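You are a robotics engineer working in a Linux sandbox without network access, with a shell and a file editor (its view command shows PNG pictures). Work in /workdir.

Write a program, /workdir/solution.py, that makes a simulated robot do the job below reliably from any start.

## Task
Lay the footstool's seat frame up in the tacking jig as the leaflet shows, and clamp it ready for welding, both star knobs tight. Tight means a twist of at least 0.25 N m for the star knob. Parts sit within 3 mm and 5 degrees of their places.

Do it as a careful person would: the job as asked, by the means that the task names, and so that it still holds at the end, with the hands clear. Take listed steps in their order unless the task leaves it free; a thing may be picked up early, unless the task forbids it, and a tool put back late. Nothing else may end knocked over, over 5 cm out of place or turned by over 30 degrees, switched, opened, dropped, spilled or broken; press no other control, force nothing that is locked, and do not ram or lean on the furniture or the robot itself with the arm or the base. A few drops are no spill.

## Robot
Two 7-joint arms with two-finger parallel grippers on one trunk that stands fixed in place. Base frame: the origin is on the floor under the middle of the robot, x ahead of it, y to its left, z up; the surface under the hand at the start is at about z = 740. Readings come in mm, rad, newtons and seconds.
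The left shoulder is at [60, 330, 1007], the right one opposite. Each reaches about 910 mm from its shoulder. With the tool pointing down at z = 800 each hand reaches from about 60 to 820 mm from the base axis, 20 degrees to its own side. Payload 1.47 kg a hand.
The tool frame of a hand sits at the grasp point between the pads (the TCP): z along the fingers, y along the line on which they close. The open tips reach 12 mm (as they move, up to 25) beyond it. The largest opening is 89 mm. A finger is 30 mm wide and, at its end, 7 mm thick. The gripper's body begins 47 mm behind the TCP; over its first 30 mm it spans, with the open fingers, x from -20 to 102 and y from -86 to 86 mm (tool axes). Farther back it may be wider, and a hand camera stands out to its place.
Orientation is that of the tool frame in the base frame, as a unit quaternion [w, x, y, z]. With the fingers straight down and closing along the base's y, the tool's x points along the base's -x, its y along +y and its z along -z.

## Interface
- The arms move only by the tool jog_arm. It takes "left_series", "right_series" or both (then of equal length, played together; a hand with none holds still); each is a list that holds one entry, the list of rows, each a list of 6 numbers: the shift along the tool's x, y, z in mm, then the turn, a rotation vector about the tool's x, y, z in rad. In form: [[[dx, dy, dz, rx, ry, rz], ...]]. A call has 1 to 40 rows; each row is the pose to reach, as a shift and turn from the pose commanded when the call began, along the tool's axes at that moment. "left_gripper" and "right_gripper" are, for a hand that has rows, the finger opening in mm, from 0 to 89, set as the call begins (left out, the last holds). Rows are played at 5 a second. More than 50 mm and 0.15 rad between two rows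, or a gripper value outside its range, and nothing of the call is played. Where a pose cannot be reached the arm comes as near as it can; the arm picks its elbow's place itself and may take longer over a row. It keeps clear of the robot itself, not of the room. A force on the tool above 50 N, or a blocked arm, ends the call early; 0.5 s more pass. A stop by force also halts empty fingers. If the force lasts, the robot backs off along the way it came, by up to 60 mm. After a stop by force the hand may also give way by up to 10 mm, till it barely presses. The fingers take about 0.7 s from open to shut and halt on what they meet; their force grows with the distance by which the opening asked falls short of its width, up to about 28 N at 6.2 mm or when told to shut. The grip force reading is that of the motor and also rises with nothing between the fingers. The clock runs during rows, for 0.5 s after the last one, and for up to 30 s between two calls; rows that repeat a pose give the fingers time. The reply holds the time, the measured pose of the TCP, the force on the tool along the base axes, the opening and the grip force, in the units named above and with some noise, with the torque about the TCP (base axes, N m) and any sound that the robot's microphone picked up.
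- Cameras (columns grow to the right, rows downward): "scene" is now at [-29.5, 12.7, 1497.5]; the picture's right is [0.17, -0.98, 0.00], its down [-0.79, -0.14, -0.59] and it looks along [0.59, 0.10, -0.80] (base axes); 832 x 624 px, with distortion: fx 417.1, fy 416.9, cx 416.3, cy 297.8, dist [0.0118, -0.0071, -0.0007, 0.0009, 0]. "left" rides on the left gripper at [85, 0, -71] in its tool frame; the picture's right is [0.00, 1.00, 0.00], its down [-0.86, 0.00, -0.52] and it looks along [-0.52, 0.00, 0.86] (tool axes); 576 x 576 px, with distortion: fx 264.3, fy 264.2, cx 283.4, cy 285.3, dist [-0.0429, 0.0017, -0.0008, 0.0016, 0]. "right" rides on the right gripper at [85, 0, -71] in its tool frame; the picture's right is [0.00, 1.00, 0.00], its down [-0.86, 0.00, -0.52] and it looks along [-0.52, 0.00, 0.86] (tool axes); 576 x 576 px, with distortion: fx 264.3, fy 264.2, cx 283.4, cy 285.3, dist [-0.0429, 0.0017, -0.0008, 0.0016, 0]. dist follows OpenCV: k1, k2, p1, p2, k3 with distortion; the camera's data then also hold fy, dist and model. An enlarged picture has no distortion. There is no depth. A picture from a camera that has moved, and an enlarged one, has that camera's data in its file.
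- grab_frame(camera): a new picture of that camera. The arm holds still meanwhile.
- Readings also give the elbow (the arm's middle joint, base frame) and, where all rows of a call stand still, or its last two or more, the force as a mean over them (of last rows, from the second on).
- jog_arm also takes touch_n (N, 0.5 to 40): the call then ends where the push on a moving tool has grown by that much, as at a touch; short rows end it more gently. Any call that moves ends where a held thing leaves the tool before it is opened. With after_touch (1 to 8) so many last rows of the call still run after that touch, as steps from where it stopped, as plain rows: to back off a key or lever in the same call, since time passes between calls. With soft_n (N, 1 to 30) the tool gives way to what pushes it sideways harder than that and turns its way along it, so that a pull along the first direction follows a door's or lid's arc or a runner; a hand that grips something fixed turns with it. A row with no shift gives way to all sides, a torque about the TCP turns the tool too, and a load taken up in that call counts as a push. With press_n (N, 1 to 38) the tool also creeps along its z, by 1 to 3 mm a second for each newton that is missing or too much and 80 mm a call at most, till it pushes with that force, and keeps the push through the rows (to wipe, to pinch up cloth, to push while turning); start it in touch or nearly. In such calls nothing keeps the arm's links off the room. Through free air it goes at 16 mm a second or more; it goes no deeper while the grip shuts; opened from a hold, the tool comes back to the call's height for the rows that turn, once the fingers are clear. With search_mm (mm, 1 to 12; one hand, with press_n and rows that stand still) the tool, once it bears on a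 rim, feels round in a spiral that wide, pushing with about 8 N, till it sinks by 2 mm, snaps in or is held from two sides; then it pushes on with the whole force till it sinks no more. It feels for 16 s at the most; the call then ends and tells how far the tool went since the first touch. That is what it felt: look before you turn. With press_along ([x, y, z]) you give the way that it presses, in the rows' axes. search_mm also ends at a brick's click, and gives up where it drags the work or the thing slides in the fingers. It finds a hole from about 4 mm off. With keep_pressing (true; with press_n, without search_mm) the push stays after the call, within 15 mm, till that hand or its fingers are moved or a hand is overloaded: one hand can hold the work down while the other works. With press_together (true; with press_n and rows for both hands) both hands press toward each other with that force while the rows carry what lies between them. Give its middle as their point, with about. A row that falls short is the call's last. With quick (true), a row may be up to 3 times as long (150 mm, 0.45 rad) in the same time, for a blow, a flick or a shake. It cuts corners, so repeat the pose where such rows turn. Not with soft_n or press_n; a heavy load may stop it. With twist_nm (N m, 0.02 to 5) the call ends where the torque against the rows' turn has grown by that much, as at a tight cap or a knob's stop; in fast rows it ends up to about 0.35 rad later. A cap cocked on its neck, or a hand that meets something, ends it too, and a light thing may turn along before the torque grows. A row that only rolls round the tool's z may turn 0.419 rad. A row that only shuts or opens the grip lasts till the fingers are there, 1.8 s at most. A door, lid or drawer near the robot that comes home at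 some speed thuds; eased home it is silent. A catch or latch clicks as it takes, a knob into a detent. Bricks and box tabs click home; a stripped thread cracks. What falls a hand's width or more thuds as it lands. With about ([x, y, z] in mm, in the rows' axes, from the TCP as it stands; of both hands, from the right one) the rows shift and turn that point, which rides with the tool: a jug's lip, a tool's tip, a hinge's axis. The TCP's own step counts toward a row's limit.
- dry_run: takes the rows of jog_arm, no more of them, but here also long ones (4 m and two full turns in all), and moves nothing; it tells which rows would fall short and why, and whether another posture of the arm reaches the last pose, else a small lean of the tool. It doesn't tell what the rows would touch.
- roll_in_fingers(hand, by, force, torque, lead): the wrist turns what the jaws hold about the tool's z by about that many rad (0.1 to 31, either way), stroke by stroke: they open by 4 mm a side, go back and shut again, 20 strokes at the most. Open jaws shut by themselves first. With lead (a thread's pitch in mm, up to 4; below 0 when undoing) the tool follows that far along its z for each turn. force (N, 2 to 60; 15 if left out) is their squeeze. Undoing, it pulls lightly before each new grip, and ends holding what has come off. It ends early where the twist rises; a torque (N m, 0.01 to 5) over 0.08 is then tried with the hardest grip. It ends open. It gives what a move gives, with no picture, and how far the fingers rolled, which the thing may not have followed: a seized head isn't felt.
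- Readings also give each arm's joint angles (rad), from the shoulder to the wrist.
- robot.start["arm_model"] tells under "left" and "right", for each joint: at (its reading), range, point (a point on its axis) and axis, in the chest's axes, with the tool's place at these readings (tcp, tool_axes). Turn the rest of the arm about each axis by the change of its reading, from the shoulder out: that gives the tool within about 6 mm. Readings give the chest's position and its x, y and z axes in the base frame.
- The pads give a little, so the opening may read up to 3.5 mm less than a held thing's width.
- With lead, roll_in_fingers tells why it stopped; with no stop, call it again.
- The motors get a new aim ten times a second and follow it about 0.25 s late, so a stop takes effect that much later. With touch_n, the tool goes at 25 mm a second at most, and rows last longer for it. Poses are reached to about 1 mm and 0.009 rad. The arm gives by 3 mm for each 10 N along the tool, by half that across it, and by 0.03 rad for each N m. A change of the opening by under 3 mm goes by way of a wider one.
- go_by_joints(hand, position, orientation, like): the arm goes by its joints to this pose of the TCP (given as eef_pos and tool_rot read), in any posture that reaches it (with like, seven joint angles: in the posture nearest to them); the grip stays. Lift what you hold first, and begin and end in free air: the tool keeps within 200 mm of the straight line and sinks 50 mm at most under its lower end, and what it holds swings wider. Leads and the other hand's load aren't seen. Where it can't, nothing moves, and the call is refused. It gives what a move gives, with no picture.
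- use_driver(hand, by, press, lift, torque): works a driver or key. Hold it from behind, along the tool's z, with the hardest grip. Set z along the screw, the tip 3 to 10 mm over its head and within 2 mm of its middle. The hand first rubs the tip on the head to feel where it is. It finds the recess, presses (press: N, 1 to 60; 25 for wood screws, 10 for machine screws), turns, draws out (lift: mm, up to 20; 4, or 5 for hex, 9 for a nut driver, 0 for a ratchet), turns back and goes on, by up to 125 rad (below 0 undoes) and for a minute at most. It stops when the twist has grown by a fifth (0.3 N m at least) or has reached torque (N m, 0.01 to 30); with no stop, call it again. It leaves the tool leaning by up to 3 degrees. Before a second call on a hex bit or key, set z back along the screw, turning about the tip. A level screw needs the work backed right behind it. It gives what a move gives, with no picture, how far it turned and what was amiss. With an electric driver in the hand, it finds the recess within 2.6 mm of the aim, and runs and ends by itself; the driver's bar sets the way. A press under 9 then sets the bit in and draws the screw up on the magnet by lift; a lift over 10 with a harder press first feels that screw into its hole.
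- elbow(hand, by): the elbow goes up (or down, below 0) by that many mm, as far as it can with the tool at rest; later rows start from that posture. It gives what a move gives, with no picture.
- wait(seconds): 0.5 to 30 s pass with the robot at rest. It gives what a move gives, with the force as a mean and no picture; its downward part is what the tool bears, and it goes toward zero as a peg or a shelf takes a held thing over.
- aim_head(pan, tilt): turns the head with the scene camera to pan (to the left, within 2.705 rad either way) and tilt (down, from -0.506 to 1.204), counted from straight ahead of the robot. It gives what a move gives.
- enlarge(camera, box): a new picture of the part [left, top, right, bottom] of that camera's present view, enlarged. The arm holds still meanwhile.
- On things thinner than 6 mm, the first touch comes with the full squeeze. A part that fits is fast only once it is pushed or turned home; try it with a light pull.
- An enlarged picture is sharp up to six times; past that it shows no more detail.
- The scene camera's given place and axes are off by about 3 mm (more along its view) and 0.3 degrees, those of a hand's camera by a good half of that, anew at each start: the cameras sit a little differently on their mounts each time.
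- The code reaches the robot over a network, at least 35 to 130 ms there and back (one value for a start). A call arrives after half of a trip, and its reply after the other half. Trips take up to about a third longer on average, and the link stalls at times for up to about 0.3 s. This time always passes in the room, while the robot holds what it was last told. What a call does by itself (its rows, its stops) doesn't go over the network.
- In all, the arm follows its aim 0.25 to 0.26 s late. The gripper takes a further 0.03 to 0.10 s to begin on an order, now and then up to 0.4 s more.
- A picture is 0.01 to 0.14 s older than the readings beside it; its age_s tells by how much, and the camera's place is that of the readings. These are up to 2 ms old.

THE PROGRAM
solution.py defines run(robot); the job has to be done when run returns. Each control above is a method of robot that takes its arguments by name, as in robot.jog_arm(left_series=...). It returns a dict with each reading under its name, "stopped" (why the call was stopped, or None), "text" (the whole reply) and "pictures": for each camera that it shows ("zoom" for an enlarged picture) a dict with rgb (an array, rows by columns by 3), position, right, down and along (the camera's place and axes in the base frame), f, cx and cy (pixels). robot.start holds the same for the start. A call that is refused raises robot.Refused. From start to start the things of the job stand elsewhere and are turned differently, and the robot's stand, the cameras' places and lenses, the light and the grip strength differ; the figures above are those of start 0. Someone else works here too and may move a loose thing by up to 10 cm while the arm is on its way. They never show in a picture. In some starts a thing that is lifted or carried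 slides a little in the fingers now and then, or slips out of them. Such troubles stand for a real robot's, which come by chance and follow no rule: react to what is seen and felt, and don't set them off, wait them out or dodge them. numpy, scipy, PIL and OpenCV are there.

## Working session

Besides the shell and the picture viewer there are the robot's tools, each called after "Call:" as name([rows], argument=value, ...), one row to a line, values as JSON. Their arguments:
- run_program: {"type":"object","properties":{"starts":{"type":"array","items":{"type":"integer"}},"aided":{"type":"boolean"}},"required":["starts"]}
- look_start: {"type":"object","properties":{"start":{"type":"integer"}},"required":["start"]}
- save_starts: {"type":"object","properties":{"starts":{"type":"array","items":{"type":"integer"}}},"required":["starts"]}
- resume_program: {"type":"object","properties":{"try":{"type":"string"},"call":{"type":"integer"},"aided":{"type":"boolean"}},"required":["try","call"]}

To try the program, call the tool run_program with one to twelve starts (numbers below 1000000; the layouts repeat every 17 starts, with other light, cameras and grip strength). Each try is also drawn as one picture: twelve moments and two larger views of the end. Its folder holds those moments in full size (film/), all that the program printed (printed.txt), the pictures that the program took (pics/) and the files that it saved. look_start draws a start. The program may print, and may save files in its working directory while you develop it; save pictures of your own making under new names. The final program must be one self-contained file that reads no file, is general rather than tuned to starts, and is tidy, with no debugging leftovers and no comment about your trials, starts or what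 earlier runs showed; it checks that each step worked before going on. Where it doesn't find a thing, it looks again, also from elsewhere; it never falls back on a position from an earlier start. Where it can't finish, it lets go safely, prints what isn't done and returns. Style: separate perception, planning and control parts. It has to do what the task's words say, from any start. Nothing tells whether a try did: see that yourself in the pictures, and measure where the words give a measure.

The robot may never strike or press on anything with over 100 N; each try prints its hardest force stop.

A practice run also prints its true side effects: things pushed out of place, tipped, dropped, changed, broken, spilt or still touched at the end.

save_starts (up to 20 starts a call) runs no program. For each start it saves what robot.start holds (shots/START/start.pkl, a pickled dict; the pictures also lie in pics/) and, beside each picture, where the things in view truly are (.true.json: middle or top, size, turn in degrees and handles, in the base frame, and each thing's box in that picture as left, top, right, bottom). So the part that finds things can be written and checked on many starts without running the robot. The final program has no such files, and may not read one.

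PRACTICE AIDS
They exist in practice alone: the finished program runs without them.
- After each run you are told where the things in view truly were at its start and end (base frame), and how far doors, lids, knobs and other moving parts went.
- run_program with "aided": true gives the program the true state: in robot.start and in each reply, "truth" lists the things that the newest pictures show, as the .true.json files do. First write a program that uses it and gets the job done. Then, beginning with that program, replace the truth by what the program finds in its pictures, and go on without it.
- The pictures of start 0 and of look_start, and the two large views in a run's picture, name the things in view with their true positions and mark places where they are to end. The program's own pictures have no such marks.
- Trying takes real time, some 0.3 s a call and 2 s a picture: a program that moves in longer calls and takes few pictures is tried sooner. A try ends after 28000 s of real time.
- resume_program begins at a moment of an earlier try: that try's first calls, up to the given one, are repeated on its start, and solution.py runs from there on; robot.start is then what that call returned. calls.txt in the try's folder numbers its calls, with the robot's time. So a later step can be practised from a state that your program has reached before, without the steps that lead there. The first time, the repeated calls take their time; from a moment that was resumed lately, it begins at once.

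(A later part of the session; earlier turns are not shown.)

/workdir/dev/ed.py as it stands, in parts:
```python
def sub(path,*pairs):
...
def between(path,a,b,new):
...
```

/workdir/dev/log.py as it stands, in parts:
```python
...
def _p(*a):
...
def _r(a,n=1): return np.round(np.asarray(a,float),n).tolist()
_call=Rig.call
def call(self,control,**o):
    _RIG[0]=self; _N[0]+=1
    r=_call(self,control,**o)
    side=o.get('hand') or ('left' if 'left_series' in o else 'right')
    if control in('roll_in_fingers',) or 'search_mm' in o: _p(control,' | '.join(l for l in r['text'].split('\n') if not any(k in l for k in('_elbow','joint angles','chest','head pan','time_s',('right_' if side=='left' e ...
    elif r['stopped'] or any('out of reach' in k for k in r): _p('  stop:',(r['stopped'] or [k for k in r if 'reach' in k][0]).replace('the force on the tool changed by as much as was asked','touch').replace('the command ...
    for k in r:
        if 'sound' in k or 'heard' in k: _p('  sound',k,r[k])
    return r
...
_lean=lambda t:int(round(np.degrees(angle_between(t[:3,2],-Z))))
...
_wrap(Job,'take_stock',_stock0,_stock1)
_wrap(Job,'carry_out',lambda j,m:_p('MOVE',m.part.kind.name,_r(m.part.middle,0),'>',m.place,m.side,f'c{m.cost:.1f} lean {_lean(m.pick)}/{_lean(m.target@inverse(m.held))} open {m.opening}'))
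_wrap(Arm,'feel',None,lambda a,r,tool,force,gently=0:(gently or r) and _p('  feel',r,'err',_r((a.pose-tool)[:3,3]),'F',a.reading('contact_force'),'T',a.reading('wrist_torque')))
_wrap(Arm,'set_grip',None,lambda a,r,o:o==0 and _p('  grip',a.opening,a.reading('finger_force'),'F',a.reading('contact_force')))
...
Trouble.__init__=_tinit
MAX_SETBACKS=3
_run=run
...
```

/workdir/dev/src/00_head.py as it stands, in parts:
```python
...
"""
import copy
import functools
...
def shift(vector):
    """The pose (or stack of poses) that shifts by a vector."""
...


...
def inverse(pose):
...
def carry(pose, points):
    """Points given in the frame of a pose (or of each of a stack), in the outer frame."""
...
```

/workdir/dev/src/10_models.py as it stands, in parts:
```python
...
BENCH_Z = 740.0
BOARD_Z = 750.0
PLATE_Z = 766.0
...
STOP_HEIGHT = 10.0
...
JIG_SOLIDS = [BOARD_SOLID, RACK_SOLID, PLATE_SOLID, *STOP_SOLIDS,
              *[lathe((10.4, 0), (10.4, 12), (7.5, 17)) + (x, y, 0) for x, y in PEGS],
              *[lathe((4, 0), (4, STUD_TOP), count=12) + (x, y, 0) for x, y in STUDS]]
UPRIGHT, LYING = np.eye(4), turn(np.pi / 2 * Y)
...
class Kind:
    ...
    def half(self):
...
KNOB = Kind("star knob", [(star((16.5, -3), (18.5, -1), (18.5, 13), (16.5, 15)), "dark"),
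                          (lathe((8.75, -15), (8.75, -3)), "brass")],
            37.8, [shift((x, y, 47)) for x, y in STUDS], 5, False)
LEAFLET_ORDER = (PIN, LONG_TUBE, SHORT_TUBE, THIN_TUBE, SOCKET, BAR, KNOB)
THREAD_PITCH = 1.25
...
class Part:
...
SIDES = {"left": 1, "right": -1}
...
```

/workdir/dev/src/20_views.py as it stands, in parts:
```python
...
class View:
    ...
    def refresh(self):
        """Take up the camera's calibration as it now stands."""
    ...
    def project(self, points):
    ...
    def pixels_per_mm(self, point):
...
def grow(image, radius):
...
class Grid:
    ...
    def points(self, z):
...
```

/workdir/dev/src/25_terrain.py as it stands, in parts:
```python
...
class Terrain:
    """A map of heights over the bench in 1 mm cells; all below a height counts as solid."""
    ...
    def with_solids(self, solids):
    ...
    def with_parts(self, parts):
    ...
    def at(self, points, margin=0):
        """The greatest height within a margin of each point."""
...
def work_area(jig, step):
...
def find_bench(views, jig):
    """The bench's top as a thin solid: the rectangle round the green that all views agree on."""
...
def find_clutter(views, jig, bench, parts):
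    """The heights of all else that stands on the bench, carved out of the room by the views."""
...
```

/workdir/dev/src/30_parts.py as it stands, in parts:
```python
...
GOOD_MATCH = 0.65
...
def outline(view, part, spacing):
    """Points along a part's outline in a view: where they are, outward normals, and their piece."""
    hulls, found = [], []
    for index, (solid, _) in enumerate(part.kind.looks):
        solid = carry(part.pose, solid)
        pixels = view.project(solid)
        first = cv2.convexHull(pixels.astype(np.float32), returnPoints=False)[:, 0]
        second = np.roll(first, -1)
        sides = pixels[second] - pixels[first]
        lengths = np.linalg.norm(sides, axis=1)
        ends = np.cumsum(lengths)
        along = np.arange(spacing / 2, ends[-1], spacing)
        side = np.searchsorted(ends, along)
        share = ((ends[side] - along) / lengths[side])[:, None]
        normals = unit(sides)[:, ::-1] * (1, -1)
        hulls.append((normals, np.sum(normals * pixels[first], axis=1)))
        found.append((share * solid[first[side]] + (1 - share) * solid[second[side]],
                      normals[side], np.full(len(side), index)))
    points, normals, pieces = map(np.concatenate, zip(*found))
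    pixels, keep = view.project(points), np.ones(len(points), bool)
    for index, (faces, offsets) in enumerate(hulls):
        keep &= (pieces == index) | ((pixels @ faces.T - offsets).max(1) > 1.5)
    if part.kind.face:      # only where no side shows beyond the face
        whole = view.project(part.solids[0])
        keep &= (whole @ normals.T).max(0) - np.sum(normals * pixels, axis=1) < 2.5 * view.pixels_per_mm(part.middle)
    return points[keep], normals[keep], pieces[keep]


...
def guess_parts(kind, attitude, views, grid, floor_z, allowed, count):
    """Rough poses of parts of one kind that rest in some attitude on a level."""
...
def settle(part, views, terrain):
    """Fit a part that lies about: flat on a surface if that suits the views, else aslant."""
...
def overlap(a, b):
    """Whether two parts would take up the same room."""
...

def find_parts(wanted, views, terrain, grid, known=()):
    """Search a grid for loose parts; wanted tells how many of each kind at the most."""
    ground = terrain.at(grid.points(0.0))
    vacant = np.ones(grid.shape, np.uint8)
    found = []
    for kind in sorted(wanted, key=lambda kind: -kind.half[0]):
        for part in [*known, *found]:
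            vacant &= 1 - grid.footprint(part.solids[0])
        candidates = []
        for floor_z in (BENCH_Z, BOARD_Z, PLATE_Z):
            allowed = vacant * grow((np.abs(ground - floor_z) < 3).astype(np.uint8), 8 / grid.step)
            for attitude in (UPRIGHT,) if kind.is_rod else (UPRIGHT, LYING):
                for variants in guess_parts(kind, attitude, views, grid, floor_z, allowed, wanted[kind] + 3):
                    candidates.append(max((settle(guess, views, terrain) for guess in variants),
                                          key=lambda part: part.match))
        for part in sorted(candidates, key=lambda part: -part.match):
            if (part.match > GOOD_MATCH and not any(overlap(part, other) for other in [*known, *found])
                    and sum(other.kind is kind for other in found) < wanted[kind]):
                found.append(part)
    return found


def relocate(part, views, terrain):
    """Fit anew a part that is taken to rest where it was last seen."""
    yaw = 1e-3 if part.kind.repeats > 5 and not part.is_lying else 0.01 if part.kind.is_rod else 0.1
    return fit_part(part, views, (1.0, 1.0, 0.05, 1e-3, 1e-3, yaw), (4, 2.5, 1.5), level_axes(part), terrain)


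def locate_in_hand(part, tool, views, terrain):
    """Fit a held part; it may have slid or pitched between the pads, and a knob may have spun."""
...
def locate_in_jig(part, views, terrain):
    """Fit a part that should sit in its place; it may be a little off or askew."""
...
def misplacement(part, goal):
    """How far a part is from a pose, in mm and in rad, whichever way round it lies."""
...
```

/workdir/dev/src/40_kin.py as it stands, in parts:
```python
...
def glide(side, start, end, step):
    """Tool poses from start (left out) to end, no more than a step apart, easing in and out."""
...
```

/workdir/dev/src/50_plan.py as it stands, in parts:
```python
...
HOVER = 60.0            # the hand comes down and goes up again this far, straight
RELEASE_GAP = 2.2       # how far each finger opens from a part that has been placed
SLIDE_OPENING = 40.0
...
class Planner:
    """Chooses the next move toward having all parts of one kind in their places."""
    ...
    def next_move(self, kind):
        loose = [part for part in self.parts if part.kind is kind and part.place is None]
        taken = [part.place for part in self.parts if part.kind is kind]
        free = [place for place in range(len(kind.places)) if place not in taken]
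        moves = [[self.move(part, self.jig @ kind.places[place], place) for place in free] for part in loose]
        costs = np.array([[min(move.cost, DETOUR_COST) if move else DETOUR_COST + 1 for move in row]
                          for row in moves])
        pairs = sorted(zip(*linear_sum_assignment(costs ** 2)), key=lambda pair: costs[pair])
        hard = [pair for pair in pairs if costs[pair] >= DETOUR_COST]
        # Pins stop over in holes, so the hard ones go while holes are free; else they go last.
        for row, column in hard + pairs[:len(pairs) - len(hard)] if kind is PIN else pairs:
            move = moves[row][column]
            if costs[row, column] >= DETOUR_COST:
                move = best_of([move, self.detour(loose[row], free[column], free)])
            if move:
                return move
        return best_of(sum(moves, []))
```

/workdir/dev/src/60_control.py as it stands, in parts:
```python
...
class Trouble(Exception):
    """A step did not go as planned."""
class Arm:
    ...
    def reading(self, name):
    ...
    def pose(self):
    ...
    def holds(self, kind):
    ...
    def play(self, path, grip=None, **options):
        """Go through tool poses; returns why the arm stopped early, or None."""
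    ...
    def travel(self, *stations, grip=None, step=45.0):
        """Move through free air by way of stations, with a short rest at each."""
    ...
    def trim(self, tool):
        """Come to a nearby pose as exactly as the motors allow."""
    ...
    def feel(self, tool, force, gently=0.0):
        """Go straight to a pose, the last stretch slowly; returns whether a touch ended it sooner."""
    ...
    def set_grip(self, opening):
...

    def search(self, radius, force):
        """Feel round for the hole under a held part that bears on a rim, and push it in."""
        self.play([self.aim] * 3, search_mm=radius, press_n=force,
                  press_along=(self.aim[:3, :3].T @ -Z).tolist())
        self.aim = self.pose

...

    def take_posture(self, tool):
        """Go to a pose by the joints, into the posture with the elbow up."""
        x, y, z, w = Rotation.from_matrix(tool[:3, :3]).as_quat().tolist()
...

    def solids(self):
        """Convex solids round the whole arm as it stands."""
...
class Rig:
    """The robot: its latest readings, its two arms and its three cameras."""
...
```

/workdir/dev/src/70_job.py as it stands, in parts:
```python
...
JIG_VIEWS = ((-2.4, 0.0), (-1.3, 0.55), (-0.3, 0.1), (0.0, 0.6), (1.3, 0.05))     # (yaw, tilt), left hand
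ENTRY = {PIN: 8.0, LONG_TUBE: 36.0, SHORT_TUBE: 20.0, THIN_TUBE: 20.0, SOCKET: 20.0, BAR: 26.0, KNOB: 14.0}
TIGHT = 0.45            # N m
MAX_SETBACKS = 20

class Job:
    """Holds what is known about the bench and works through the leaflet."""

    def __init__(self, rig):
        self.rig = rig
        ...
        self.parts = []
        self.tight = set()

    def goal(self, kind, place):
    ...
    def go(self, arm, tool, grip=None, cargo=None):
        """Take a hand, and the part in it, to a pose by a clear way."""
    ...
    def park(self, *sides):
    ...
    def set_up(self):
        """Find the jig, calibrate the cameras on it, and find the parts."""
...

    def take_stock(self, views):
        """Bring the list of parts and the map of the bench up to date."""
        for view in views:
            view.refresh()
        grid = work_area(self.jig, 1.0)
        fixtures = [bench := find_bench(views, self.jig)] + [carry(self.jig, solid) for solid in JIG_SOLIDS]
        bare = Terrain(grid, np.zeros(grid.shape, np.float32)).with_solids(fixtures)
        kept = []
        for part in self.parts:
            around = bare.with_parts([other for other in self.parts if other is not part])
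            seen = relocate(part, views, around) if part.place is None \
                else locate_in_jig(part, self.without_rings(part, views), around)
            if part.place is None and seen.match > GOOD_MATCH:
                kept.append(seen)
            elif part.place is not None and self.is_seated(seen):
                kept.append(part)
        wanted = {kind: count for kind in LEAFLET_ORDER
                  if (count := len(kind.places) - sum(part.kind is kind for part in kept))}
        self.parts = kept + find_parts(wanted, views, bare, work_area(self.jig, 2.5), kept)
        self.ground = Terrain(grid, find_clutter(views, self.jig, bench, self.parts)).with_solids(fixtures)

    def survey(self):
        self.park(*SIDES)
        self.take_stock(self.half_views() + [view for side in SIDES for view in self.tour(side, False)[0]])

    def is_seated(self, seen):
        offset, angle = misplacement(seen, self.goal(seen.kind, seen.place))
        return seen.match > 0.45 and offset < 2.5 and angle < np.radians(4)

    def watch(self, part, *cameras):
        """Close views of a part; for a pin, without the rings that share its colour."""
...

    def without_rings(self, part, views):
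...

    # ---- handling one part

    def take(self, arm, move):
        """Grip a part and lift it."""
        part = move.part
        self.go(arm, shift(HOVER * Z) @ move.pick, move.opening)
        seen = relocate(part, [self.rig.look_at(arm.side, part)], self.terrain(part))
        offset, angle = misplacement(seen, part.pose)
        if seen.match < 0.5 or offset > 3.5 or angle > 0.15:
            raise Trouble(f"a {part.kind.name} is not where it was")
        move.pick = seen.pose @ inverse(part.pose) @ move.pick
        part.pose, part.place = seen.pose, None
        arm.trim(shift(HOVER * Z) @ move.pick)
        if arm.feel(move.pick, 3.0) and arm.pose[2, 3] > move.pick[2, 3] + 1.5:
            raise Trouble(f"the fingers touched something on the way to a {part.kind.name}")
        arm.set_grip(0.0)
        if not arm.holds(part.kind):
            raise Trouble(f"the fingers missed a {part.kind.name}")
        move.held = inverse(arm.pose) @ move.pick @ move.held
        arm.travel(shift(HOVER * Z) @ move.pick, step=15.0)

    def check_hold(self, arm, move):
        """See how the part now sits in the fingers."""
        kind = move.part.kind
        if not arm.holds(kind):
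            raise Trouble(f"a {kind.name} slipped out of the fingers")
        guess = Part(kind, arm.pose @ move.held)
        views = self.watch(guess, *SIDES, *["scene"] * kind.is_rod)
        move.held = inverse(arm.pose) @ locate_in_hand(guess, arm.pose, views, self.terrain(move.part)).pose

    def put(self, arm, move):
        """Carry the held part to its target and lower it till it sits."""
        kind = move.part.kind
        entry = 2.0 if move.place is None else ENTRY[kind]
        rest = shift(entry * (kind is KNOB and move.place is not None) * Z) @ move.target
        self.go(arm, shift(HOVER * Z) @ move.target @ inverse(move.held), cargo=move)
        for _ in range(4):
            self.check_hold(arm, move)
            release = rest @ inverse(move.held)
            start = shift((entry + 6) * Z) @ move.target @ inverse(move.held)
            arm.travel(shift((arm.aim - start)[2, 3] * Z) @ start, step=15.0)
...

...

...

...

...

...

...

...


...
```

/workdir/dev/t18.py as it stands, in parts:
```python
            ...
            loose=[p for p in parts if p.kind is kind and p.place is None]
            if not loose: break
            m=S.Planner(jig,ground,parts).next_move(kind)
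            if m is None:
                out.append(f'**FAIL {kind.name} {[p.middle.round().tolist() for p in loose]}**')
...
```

```bash
cd /workdir/dev; python3 - <<'EOF'
from ed import *
sub('src/30_parts.py','''    if part.kind.face:      # only where no side shows beyond the face
        whole = view.project(part.solids[0])
        keep &= (whole @ normals.T).max(0) - np.sum(normals * pixels, axis=1) < 2.5 * view.pixels_per_mm(part.middle)
''','''    if part.kind.face:      # a face's long edges count only where no side shows beyond them
        beyond = (view.project(part.solids[0]) @ normals.T).max(0) - np.sum(normals * pixels, axis=1)
        at_end = np.abs((points - part.middle) @ part.pose[:3, 0]) > part.kind.half[0] - 0.1
        keep &= at_end | (beyond < 2.5 * view.pixels_per_mm(part.middle))
''')
between('src/30_parts.py','def find_parts','def relocate','''def find_parts(wanted, views, terrain, grid, known=()):
    """Search a grid for parts besides the known ones; wanted tells how many of each kind at the most."""
    levels = [BENCH_Z, BOARD_Z, PLATE_Z]
    if known:       # a part that was dropped may rest on the stops or on other parts
        levels += [BOARD_Z + 20, PLATE_Z + STOP_HEIGHT, PLATE_Z + 20, PLATE_Z + 32]
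    found = []
    for kind in sorted(wanted, key=lambda kind: -kind.half[0]):
        ground = terrain.with_parts([*known, *found]).at(grid.points(0.0))
        candidates = []
        for floor_z in levels:
            borne = (np.abs(ground - floor_z) < 3).astype(np.uint8)
            reach = kind.half[0] / 2 if known and kind.is_rod else 8
            allowed = grow(borne, reach / grid.step) * (ground < floor_z + 11)
            for attitude in (UPRIGHT,) if kind.is_rod else (UPRIGHT, LYING):
                for variants in guess_parts(kind, attitude, views, grid, floor_z, allowed, wanted[kind] + 3):
                    candidates.append(max((settle(guess, views, terrain) for guess in variants),
                                          key=lambda part: part.match))
        for part in sorted(candidates, key=lambda part: -part.match):
            if (part.match > GOOD_MATCH and not any(overlap(part, other) for other in [*known, *found])
                    and sum(other.kind is kind for other in found) < wanted[kind]):
                found.append(part)
    return found


''')
between('src/60_control.py','    def search(self','    def take_posture','''    def sink(self, height, force):
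        """Go slowly straight down to a height, unless the push grows by some force first."""
        return self.feel(shift((height - self.aim[2, 3]) * Z) @ self.aim, force, np.inf)

    def press(self, path, force, **options):
        """Go through tool poses while pushing straight down."""
        stopped = self.play(path, press_n=force, press_along=(self.aim[:3, :3].T @ -Z).tolist(), **options)
        self.aim = self.pose
        return stopped

    def insert(self, seat, entry):
        """Lower a held part that meets its guides at some height over its seat; returns whether it is in."""
        def height():
            return self.pose[2, 3] - seat[2, 3]

        searched = False
        self.sink(seat[2, 3] - 1.5, 4.0)
        for _ in range(2):
            if 0.7 < height() < entry - 4:
                self.sink(seat[2, 3] - 1.5, 9.0)
            if height() > 2.0:
                self.press([self.aim] * 3, 10.0, search_mm=3.0)
                searched = True
        if searched and height() <= 2.0:
            self.feel(shift((self.aim - seat)[2, 3] * Z) @ seat, 3.0, np.inf)
        return height() <= 2.0

    def screw(self, angle, torque):
        """Roll the knob between the jaws along its thread; returns how far, and whether the torque was met."""
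        reply = self.rig.call("roll_in_fingers", hand=self.side, by=angle, force=25.0,
                              torque=torque, lead=THREAD_PITCH * np.sign(angle))
        self.aim = self.pose
        return abs(reply["fingers rolled"]), "torque asked for" in (reply["stopped"] or "")

''')
between('src/70_job.py','    def take_stock','    def survey','''    def take_stock(self, views):
        """Bring the list of parts and the map of the bench up to date."""
        for view in views:
            view.refresh()
        grid = work_area(self.jig, 1.0)
        fixtures = [bench := find_bench(views, self.jig)] + [carry(self.jig, solid) for solid in JIG_SOLIDS]
        bare = Terrain(grid, np.zeros(grid.shape, np.float32)).with_solids(fixtures)
        kept, doubtful = [], []
        for part in self.parts:
            around = bare.with_parts([other for other in self.parts if other is not part])
            if part.place is None:
                seen = relocate(part, views, around)
                kept += [seen] if seen.match > GOOD_MATCH else []
            elif self.is_seated(seen := locate_in_jig(part, self.without_rings(part, views), around)):
                kept.append(part)
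            elif seen.match > 0.1:
                doubtful.append(part)
        kept += find_parts(shortfall(kept), views, bare, work_area(self.jig, 2.5), kept)
        for part in kept:
            places = [place for place in range(len(part.kind.places)) if self.is_seated(replace(part, place=place))]
            if part.place is None and places:
                part.place, part.pose = places[0], self.goal(part.kind, places[0])
        for part in doubtful:
            if part.kind in shortfall(kept) and not any(overlap(part, other) for other in kept):
                kept.append(part)
        self.parts = kept
        self.ground = Terrain(grid, find_clutter(views, self.jig, bench, self.parts)).with_solids(fixtures)

''')
sub('src/70_job.py','seen.match > 0.45 and offset < 2.5 and angle < np.radians(4)','seen.match > 0.35 and offset < 2.7 and angle < np.radians(4)',
'''class Job:''','''def shortfall(parts):
    """How many of each kind are lacking among some parts."""
    return {kind: count for kind in LEAFLET_ORDER
            if (count := len(kind.places) - sum(part.kind is kind for part in parts)) > 0}


class Job:''',"        self.tight = set()\n","        self.tight = set()      # the places of the knobs that are tight\n        self.carried = None     # the move whose part is in a hand\n",
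"KNOB: 14.0}","KNOB: 16.0}")
between('src/70_job.py','    # ---- handling one part',None,'''    # ---- handling one part

    def approach(self, arm, part, tool, opening):
        """Go over a part, see where exactly it lies, and return how it has to be shifted to get there."""
        self.go(arm, shift(HOVER * Z) @ tool, opening)
        views, terrain = [], self.terrain(part)
        for cameras in ([arm.side], ["scene", *(side for side in SIDES if side != arm.side)]):
            views += self.watch(part, *cameras)
            seen = relocate(part, views, terrain)
            offset, angle = misplacement(seen, part.pose)
            if seen.match > 0.5 and offset < 3.5 and angle < 0.15:
                correction, part.pose, part.place = seen.pose @ inverse(part.pose), seen.pose, None
                arm.trim(shift(HOVER * Z) @ correction @ tool)
                return correction
        raise Trouble(f"a {part.kind.name} is not where it was")

    def drag(self, arm, slide):
        part = slide.part
        path = self.approach(arm, part, slide.path[0], SLIDE_OPENING) @ slide.path
        if not arm.feel(shift(-3 * Z) @ path[0], 2.0, gently=10) or arm.pose[2, 3] > path[0, 2, 3] + 3:
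            raise Trouble(f"the fingertips did not land on a {part.kind.name}")
        rows = [arm.aim] * 4 + [row for a, b in zip(path, path[1:]) for row in glide(arm.side, a, b, 4.0)]
        arm.press(rows, 9.0)
        arm.travel(shift(HOVER * Z) @ arm.aim, step=15.0)
        part.pose = path[-1] @ inverse(path[0]) @ part.pose
        self.survey()

    def take(self, arm, move):
        """Grip a part and lift it."""
        kind = move.part.kind
        move.pick = self.approach(arm, move.part, move.pick, move.opening) @ move.pick
        if arm.feel(move.pick, 3.0) and arm.pose[2, 3] > move.pick[2, 3] + 1.5:
            raise Trouble(f"the fingers touched something on the way to a {kind.name}")
        arm.set_grip(0.0)
        if not arm.holds(kind):
            raise Trouble(f"the fingers missed a {kind.name}")
        self.carried = move
        move.held = inverse(arm.pose) @ move.pick @ move.held
        arm.travel(shift(HOVER * Z) @ move.pick, step=15.0)

    def check_hold(self, arm, move):
        """See how the part now sits in the fingers."""
        kind = move.part.kind
        if not arm.holds(kind):
            raise Trouble(f"a {kind.name} slipped out of the fingers")
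        guess = Part(kind, arm.pose @ move.held)
        views = self.watch(guess, *SIDES, *["scene"] * kind.is_rod)
        move.held = inverse(arm.pose) @ locate_in_hand(guess, arm.pose, views, self.terrain(move.part)).pose

    def put(self, arm, move):
        """Carry the held part to its target and lower it till it sits."""
        kind = move.part.kind
        entry = 2.0 if move.place is None else ENTRY[kind]
        self.go(arm, shift(HOVER * Z) @ move.target @ inverse(move.held), cargo=move)
        for _ in range(3):
            self.check_hold(arm, move)
            seat = move.target @ inverse(move.held)
            start = shift((entry + 6) * Z) @ seat
            arm.travel(shift((arm.aim - start)[2, 3] * Z) @ start, step=15.0)
            if not arm.feel(start, 3.0):
                arm.trim(start)
                if kind is KNOB and move.place is not None:
                    arm.sink(seat[2, 3], 3.0)
                    if arm.pose[2, 3] < seat[2, 3] + entry - 5:
                        return
                elif arm.insert(seat, entry):
                    return
            arm.travel(shift((start[2, 3] + 20 - arm.aim[2, 3]) * Z) @ arm.aim, step=15.0)
        raise Trouble(f"a {kind.name} would not go into its place")

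    def tighten(self, arm, move):
        """Run the knob down its stud till the twist rises."""
        left = 2 * np.pi * (ENTRY[KNOB] / THREAD_PITCH + 2)
        while left > 1:
            rolled, met = arm.screw(min(left, 31.0), TIGHT)
            left -= max(rolled, 3.0)
            if met:
                self.tight.add(move.place)
                return
        raise Trouble("a star knob does not come tight")

    def let_go(self, arm, kind):
        if arm.opening < kind.width + 2 * RELEASE_GAP:
            arm.set_grip(kind.width + 2 * RELEASE_GAP)
        self.carried = None
        arm.travel(shift(HOVER * Z) @ arm.aim, step=15.0)

    def carry_out(self, move):
        arm, part = self.rig.arms[move.side], move.part
        self.park(*(side for side in SIDES if side != move.side))
        if isinstance(move, Slide):
            return self.drag(arm, move)
        self.take(arm, move)
        self.put(arm, move)
        part.place = move.place
        part.pose = move.target if move.place is None else self.goal(part.kind, move.place)
        if part.kind is KNOB and move.place is not None:
            self.carried = None
            self.tighten(arm, move)
        self.let_go(arm, part.kind)
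        views = self.watch(part, *SIDES)
        if move.place is None:
            part.pose = relocate(part, views, self.terrain(part)).pose
        elif not self.is_seated(locate_in_jig(part, views, self.terrain(part))):
            raise Trouble(f"a {part.kind.name} does not seem to sit in its place")

    def back_off(self):
        """Put a held part back where it came from, and lift the hands clear."""
        move, self.carried = self.carried, None
        if move and (arm := self.rig.arms[move.side]).opening > 5:
            rest = move.part.pose @ inverse(move.held)
            with contextlib.suppress(Trouble):
                self.go(arm, shift(HOVER * Z) @ rest, cargo=move)
            arm.feel(shift((rest[2, 3] - 2 - arm.aim[2, 3]) * Z) @ arm.aim, 3.0, gently=12)
            arm.set_grip(arm.opening + 2 * RELEASE_GAP + 1)
        for arm in self.rig.arms.values():
            if arm.pose[2, 3] < PLATE_Z + 100:
                if arm.reading("finger_force") > 10 and arm.opening > 2:
                    arm.set_grip(arm.opening + 8)
                arm.travel(shift(HOVER * Z) @ arm.aim, step=15.0)

    # ---- the whole

    def missing(self):
        """The kinds of which not all are in place, in the leaflet's order."""
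        return list(shortfall([part for part in self.parts if part.place is not None]))

    def work(self):
        setbacks = 0
        while self.missing():
            kind = self.missing()[0]
            try:
                move = Planner(self.jig, self.ground, self.parts).next_move(kind)
                if move is None:
                    raise Trouble(f"no {kind.name} can be brought to its place")
                self.carry_out(move)
            except Trouble as trouble:
                setbacks += 1
                if setbacks > MAX_SETBACKS:
                    raise
                print(f"Looking again, as {trouble}.")
                self.back_off()
                self.survey()


def run(robot):
    job = Job(Rig(robot))
    try:
        job.set_up()
        job.work()
        job.park(*SIDES)
        print("The frame is laid up and clamped.")
    except Trouble as trouble:
        print(f"Stopped, as {trouble}. Not done: {', '.join(kind.name + 's' for kind in job.missing())}.")
''')
sub('src/00_head.py','import copy','import contextlib\nimport copy')
sub('src/50_plan.py','''        moves = [[self.move(part''','''        if not loose:
            return None
        moves = [[self.move(part''')
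sub('log.py',"MAX_SETBACKS=3","MAX_SETBACKS=5",
"""lambda j,m:_p('MOVE',""","""lambda j,m:_p('SLIDE',m.part.kind.name,_r(m.part.middle,0),_r((m.path[-1]-m.path[0])[:3,3]),m.side,_lean(m.path[0])) if isinstance(m,Slide) else _p('MOVE',""",
"""        if 'sound' in k or 'heard' in k: _p('  sound',k,r[k])""","""        if k not in _SEEN and not k.startswith(('left','right','the left','the right')): _p('  key',k,str(r[k])[:150])""",
"_call=Rig.call","_SEEN={'time_s','stopped','text','pictures','chest position','chest axes','head pan, tilt','fingers rolled','strokes'}\n_call=Rig.call",
"""    if control in('roll_in_fingers',) or 'search_mm' in o: _p(control,' | '.join(l for l in r['text'].split('\\n') if not any(k in l for k in('_elbow','joint angles','chest','head pan','time_s',('right_' if side=='left' else 'left_')))))""",
"""    if control in('roll_in_fingers',) or 'search_mm' in o: _p('  ROLL' if 'hand' in o else '  SEARCH',r[side+'_eef_pos'],r.get('fingers rolled') or r.get(f'the {side} tool went since the first touch'),(r['stopped'] or '').split('hand): ')[-1][:70])""",
"""    elif r['stopped'] or any('out of reach' in k for k in r):""","""    elif r['stopped'] and 'as much as was asked' not in r['stopped'] or any('out of reach' in k for k in r):""",
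"""'F',a.reading('contact_force'),'T',a.reading('wrist_torque')))""","""f'{force:.0f}N'))""")
EOF
grep -n "fingers rolled" ../runs/011_start15/log.txt | head -1 | cut -c1-50; bash all10.sh t10.py | cut -c1-120 | awk '{print $1,$2,$3,$NF, ($1=="BAD"?$0:"")}' | tr '\n' '|'; bash build.sh dev/log.py
```

```text
121:[395 853] roll_in_fingers right_eef_pos: [539.
0 19 7s 0.5 |1 19 7s 0.3 |2 19 8s 0.5 |3 19 8s 0.5 |4 19 7s 0.9 |BAD thin tube 0.5]    BAD thin tube [223.0, -387.0, 747.0] t0 [-0.1  1.6  0.5]|5 19 8s 0.3 |6 19 7s 0.4 |7 19 7s 0.4 |8 19 7s 0.6 |9 19 7s 0.3 |10 19 7s 0.9 |11 19 8s 0.4 |12 19 7s 0.2 |13 19 8s 0.9 |14 19 8s 0.4 |15 19 7s 0.6 |16 19 7s 0.5 |
```

```bash
cd /workdir && ls && wc -l dev/src/*.py && df -h . && ls runs
```

```text
__pycache__
data
dev
pics
runs
shots
solution.py
start0
  107 dev/src/00_head.py
  152 dev/src/10_models.py
  279 dev/src/20_views.py
   91 dev/src/25_terrain.py
  258 dev/src/30_parts.py
   93 dev/src/40_kin.py
  362 dev/src/50_plan.py
  193 dev/src/60_control.py
  316 dev/src/70_job.py
 1851 total
Filesystem      Size  Used Avail Use% Mounted on
/dev/vda        252G  2.4G   79G   3% /
002_start9
003_start8
004_start14
005_start14
006_start8
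007_start8
008_start0
008_start1
008_start10
008_start11
008_start12
008_start2
008_start3
008_start4
008_start5
008_start6
008_start7
008_start9
009_start13
009_start14
009_start15
009_start16
010_start0
010_start5
011_start0
011_start15
012_start13
012_start4
013_start13
013_start4
```

```bash
cd /workdir && cat dev/src/70_job.py
```

```text
# =============================================================================
# The job
# =============================================================================

BOARD_VIEWS = (((-60, 400, -20), 0.0, 0.35), ((60, 380, -20), 1.3, 0.1), ((60, 330, -20), -1.5, 0.15))
JIG_VIEWS = ((-2.4, 0.0), (-1.3, 0.55), (-0.3, 0.1), (0.0, 0.6), (1.3, 0.05))     # (yaw, tilt), left hand
ENTRY = {PIN: 8.0, LONG_TUBE: 36.0, SHORT_TUBE: 20.0, THIN_TUBE: 20.0, SOCKET: 20.0, BAR: 26.0, KNOB: 16.0}
TIGHT = 0.45            # N m
MAX_SETBACKS = 20


def shortfall(parts):
    """How many of each kind are lacking among some parts."""
    return {kind: count for kind in LEAFLET_ORDER
            if (count := len(kind.places) - sum(part.kind is kind for part in parts)) > 0}


class Job:
    """Holds what is known about the bench and works through the leaflet."""

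    def __init__(self, rig):
        self.rig = rig
        self.jig = self.ground = None
        self.parts = []
        self.tight = set()      # the places of the knobs that are tight
        self.carried = None     # the move whose part is in a hand

    def goal(self, kind, place):
        return self.jig @ kind.places[place]

    def terrain(self, without=None):
        return self.ground.with_parts([part for part in self.parts if part is not without])

    # ---- getting about

    def go(self, arm, tool, grip=None, cargo=None):
        """Take a hand, and the part in it, to a pose by a clear way."""
        points = np.zeros((0, 3)) if cargo is None else carry(cargo.held, skin([cargo.part.kind.corners], 8.0))
        stations = plan_route(arm.side, arm.aim, tool, round(max(arm.opening, grip or 0)),
                              points, self.terrain(cargo and cargo.part))
        if stations is None:
            raise Trouble(f"there is no clear way for the {arm.side} hand")
        arm.travel(*stations, grip=grip)

    def park(self, *sides):
        for side in sides:
            arm, tool = self.rig.arms[side], parking_pose(side)
            if np.linalg.norm((arm.aim - tool)[:3, 3]) > 5:
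                self.go(arm, tool)

    # ---- looking round

    def tour(self, side, close):
        """Wide views of one half of the board from a hand's camera; on request also close ones of the plate."""
        arm, sign, wide, near = self.rig.arms[side], SIDES[side], [], []
        plate = carry(self.jig, box_corners(-PLATE * (1.05, 0.95, 0), PLATE * (1.05, 0.95, 0)))
        for target, yaw, tilt in BOARD_VIEWS:
            tool = overview_pose(side, carry(self.jig, np.multiply(target, (1, sign, 1))), yaw * sign, tilt, 400)
            if tool is not None:
                arm.travel(tool, grip=MAX_OPENING)
                wide.append(self.rig.look(side))
        for index, (yaw, tilt) in enumerate(JIG_VIEWS):
            tool = overview_pose(side, self.jig[:3, 3], yaw * sign, tilt, 320)
            if tool is not None and (close or index in (0, 2)):
                arm.travel(tool)
                near += [self.rig.look(side, plate)] if close else []
                wide += [self.rig.look(side)] if index in (0, 2) else []
        arm.travel(parking_pose(side))
        near += [self.rig.look(side, plate)] if close else []
        return wide, near

    def ring_views(self, side):
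        """Views of a ring from as near as a held part will be."""
        arm, sign, views = self.rig.arms[side], SIDES[side], []
        hole = carry(self.jig, HOLES[0] * (1, -sign, 1))
        for yaw in (0.3, -1.3):
            tools = viewing_poses(hole, sign * yaw + np.linspace(-0.4, 0.4, 5), (0.0, 0.2, 0.4), [165], (0.2,))
            costs = strain(side, tools) + crowding(side, tools, (MAX_OPENING,), self.terrain())
            if np.isfinite(costs.min()):
                self.go(arm, tools[costs.argmin()])
                views.append(self.rig.look(side, hole + box_corners((-30, -30, 0), (30, 30, 0))))
        self.park(side)
        return views

    def half_views(self):
        return [self.rig.look("scene", carry(self.jig, box_corners((-270, -40 * sign, -26), (300, 570 * sign, 0))))
                for sign in SIDES.values()]

    def set_up(self):
        """Find the jig, calibrate the cameras on it, and find the parts."""
        rig = self.rig
        for side, arm in rig.arms.items():
            arm.take_posture(parking_pose(side))
        self.jig = find_jig(rig.look("scene"))
        if self.jig is None:
            raise Trouble("the jig is not in sight")
        plate = carry(self.jig, box_corners(-PLATE * (1.05, 0.95, 0), PLATE * (1.05, 0.95, 0)))
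        close, wide = [rig.look("scene", plate)], self.half_views()
        balance_colours(rig.cameras["scene"], close, self.jig)
        for side in SIDES:
            far, near = self.tour(side, close=True)
            balance_colours(rig.cameras[side], near, self.jig)
            fit_base_error(rig.cameras[side], far + near)
            wide, close = wide + far, close + near
        self.align(close)
        self.take_stock(wide)
        self.align(close + [view for side in SIDES for view in self.ring_views(side)])

    def align(self, views):
        for view in views:
            view.refresh()
        result = calibrate(views, self.jig)
        if result is None or result[1] > 0.6:
            raise Trouble("the jig's rings could not be made out")
        self.jig = result[0]

    def take_stock(self, views):
        """Bring the list of parts and the map of the bench up to date."""
        for view in views:
            view.refresh()
        grid = work_area(self.jig, 1.0)
        fixtures = [bench := find_bench(views, self.jig)] + [carry(self.jig, solid) for solid in JIG_SOLIDS]
        bare = Terrain(grid, np.zeros(grid.shape, np.float32)).with_solids(fixtures)
        kept, doubtful = [], []
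        for part in self.parts:
            around = bare.with_parts([other for other in self.parts if other is not part])
            if part.place is None:
                seen = relocate(part, views, around)
                kept += [seen] if seen.match > GOOD_MATCH else []
            elif self.is_seated(seen := locate_in_jig(part, self.without_rings(part, views), around)):
                kept.append(part)
            elif seen.match > 0.1:
                doubtful.append(part)
        kept += find_parts(shortfall(kept), views, bare, work_area(self.jig, 2.5), kept)
        for part in kept:
            places = [place for place in range(len(part.kind.places)) if self.is_seated(replace(part, place=place))]
            if part.place is None and places:
                part.place, part.pose = places[0], self.goal(part.kind, places[0])
        for part in doubtful:
            if part.kind in shortfall(kept) and not any(overlap(part, other) for other in kept):
                kept.append(part)
        self.parts = kept
        self.ground = Terrain(grid, find_clutter(views, self.jig, bench, self.parts)).with_solids(fixtures)

    def survey(self):
        self.park(*SIDES)
        self.take_stock(self.half_views() + [view for side in SIDES for view in self.tour(side, False)[0]])

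    def is_seated(self, seen):
        offset, angle = misplacement(seen, self.goal(seen.kind, seen.place))
        return seen.match > 0.35 and offset < 2.7 and angle < np.radians(4)

    def watch(self, part, *cameras):
        """Close views of a part; for a pin, without the rings that share its colour."""
        return self.without_rings(part, [self.rig.look_at(name, part) for name in cameras])

    def without_rings(self, part, views):
        rings = [carry(self.jig, hole + circle(RING_RADIUS + 1.5)) for hole in HOLES]
        return [view.ignoring(rings) for view in views] if part.kind is PIN else views

    # ---- handling one part

    def approach(self, arm, part, tool, opening):
        """Go over a part, see where exactly it lies, and return how it has to be shifted to get there."""
        self.go(arm, shift(HOVER * Z) @ tool, opening)
        views, terrain = [], self.terrain(part)
        for cameras in ([arm.side], ["scene", *(side for side in SIDES if side != arm.side)]):
            views += self.watch(part, *cameras)
            seen = relocate(part, views, terrain)
            offset, angle = misplacement(seen, part.pose)
            if seen.match > 0.5 and offset < 3.5 and angle < 0.15:
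                correction, part.pose, part.place = seen.pose @ inverse(part.pose), seen.pose, None
                arm.trim(shift(HOVER * Z) @ correction @ tool)
                return correction
        raise Trouble(f"a {part.kind.name} is not where it was")

    def drag(self, arm, slide):
        part = slide.part
        path = self.approach(arm, part, slide.path[0], SLIDE_OPENING) @ slide.path
        if not arm.feel(shift(-3 * Z) @ path[0], 2.0, gently=10) or arm.pose[2, 3] > path[0, 2, 3] + 3:
            raise Trouble(f"the fingertips did not land on a {part.kind.name}")
        rows = [arm.aim] * 4 + [row for a, b in zip(path, path[1:]) for row in glide(arm.side, a, b, 4.0)]
        arm.press(rows, 9.0)
        arm.travel(shift(HOVER * Z) @ arm.aim, step=15.0)
        part.pose = path[-1] @ inverse(path[0]) @ part.pose
        self.survey()

    def take(self, arm, move):
        """Grip a part and lift it."""
        kind = move.part.kind
        move.pick = self.approach(arm, move.part, move.pick, move.opening) @ move.pick
        if arm.feel(move.pick, 3.0) and arm.pose[2, 3] > move.pick[2, 3] + 1.5:
            raise Trouble(f"the fingers touched something on the way to a {kind.name}")
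        arm.set_grip(0.0)
        if not arm.holds(kind):
            raise Trouble(f"the fingers missed a {kind.name}")
        self.carried = move
        move.held = inverse(arm.pose) @ move.pick @ move.held
        arm.travel(shift(HOVER * Z) @ move.pick, step=15.0)

    def check_hold(self, arm, move):
        """See how the part now sits in the fingers."""
        kind = move.part.kind
        if not arm.holds(kind):
            raise Trouble(f"a {kind.name} slipped out of the fingers")
        guess = Part(kind, arm.pose @ move.held)
        views = self.watch(guess, *SIDES, *["scene"] * kind.is_rod)
        move.held = inverse(arm.pose) @ locate_in_hand(guess, arm.pose, views, self.terrain(move.part)).pose

    def put(self, arm, move):
        """Carry the held part to its target and lower it till it sits."""
        kind = move.part.kind
        entry = 2.0 if move.place is None else ENTRY[kind]
        self.go(arm, shift(HOVER * Z) @ move.target @ inverse(move.held), cargo=move)
        for _ in range(3):
            self.check_hold(arm, move)
            seat = move.target @ inverse(move.held)
            start = shift((entry + 6) * Z) @ seat
            arm.travel(shift((arm.aim - start)[2, 3] * Z) @ start, step=15.0)
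            if not arm.feel(start, 3.0):
                arm.trim(start)
                if kind is KNOB and move.place is not None:
                    arm.sink(seat[2, 3], 3.0)
                    if arm.pose[2, 3] < seat[2, 3] + entry - 5:
                        return
                elif arm.insert(seat, entry):
                    return
            arm.travel(shift((start[2, 3] + 20 - arm.aim[2, 3]) * Z) @ arm.aim, step=15.0)
        raise Trouble(f"a {kind.name} would not go into its place")

    def tighten(self, arm, move):
        """Run the knob down its stud till the twist rises."""
        left = 2 * np.pi * (ENTRY[KNOB] / THREAD_PITCH + 2)
        while left > 1:
            rolled, met = arm.screw(min(left, 31.0), TIGHT)
            left -= max(rolled, 3.0)
            if met:
                self.tight.add(move.place)
                return
        raise Trouble("a star knob does not come tight")

    def let_go(self, arm, kind):
        if arm.opening < kind.width + 2 * RELEASE_GAP:
            arm.set_grip(kind.width + 2 * RELEASE_GAP)
        self.carried = None
        arm.travel(shift(HOVER * Z) @ arm.aim, step=15.0)

    def carry_out(self, move):
        arm, part = self.rig.arms[move.side], move.part
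        self.park(*(side for side in SIDES if side != move.side))
        if isinstance(move, Slide):
            return self.drag(arm, move)
        self.take(arm, move)
        self.put(arm, move)
        part.place = move.place
        part.pose = move.target if move.place is None else self.goal(part.kind, move.place)
        if part.kind is KNOB and move.place is not None:
            self.carried = None
            self.tighten(arm, move)
        self.let_go(arm, part.kind)
        views = self.watch(part, *SIDES)
        if move.place is None:
            part.pose = relocate(part, views, self.terrain(part)).pose
        elif not self.is_seated(locate_in_jig(part, views, self.terrain(part))):
            raise Trouble(f"a {part.kind.name} does not seem to sit in its place")

    def back_off(self):
        """Put a held part back where it came from, and lift the hands clear."""
        move, self.carried = self.carried, None
        if move and (arm := self.rig.arms[move.side]).opening > 5:
            rest = move.part.pose @ inverse(move.held)
            with contextlib.suppress(Trouble):
                self.go(arm, shift(HOVER * Z) @ rest, cargo=move)
            arm.feel(shift((rest[2, 3] - 2 - arm.aim[2, 3]) * Z) @ arm.aim, 3.0, gently=12)
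            arm.set_grip(arm.opening + 2 * RELEASE_GAP + 1)
        for arm in self.rig.arms.values():
            if arm.pose[2, 3] < PLATE_Z + 100:
                if arm.reading("finger_force") > 10 and arm.opening > 2:
                    arm.set_grip(arm.opening + 8)
                arm.travel(shift(HOVER * Z) @ arm.aim, step=15.0)

    # ---- the whole

    def missing(self):
        """The kinds of which not all are in place, in the leaflet's order."""
        return list(shortfall([part for part in self.parts if part.place is not None]))

    def work(self):
        setbacks = 0
        while self.missing():
            kind = self.missing()[0]
            try:
                move = Planner(self.jig, self.ground, self.parts).next_move(kind)
                if move is None:
                    raise Trouble(f"no {kind.name} can be brought to its place")
                self.carry_out(move)
            except Trouble as trouble:
                setbacks += 1
                if setbacks > MAX_SETBACKS:
                    raise
                print(f"Looking again, as {trouble}.")
                self.back_off()
                self.survey()


def run(robot):
    job = Job(Rig(robot))
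    try:
        job.set_up()
        job.work()
        job.park(*SIDES)
        print("The frame is laid up and clamped.")
    except Trouble as trouble:
        print(f"Stopped, as {trouble}. Not done: {', '.join(kind.name + 's' for kind in job.missing())}.")
```

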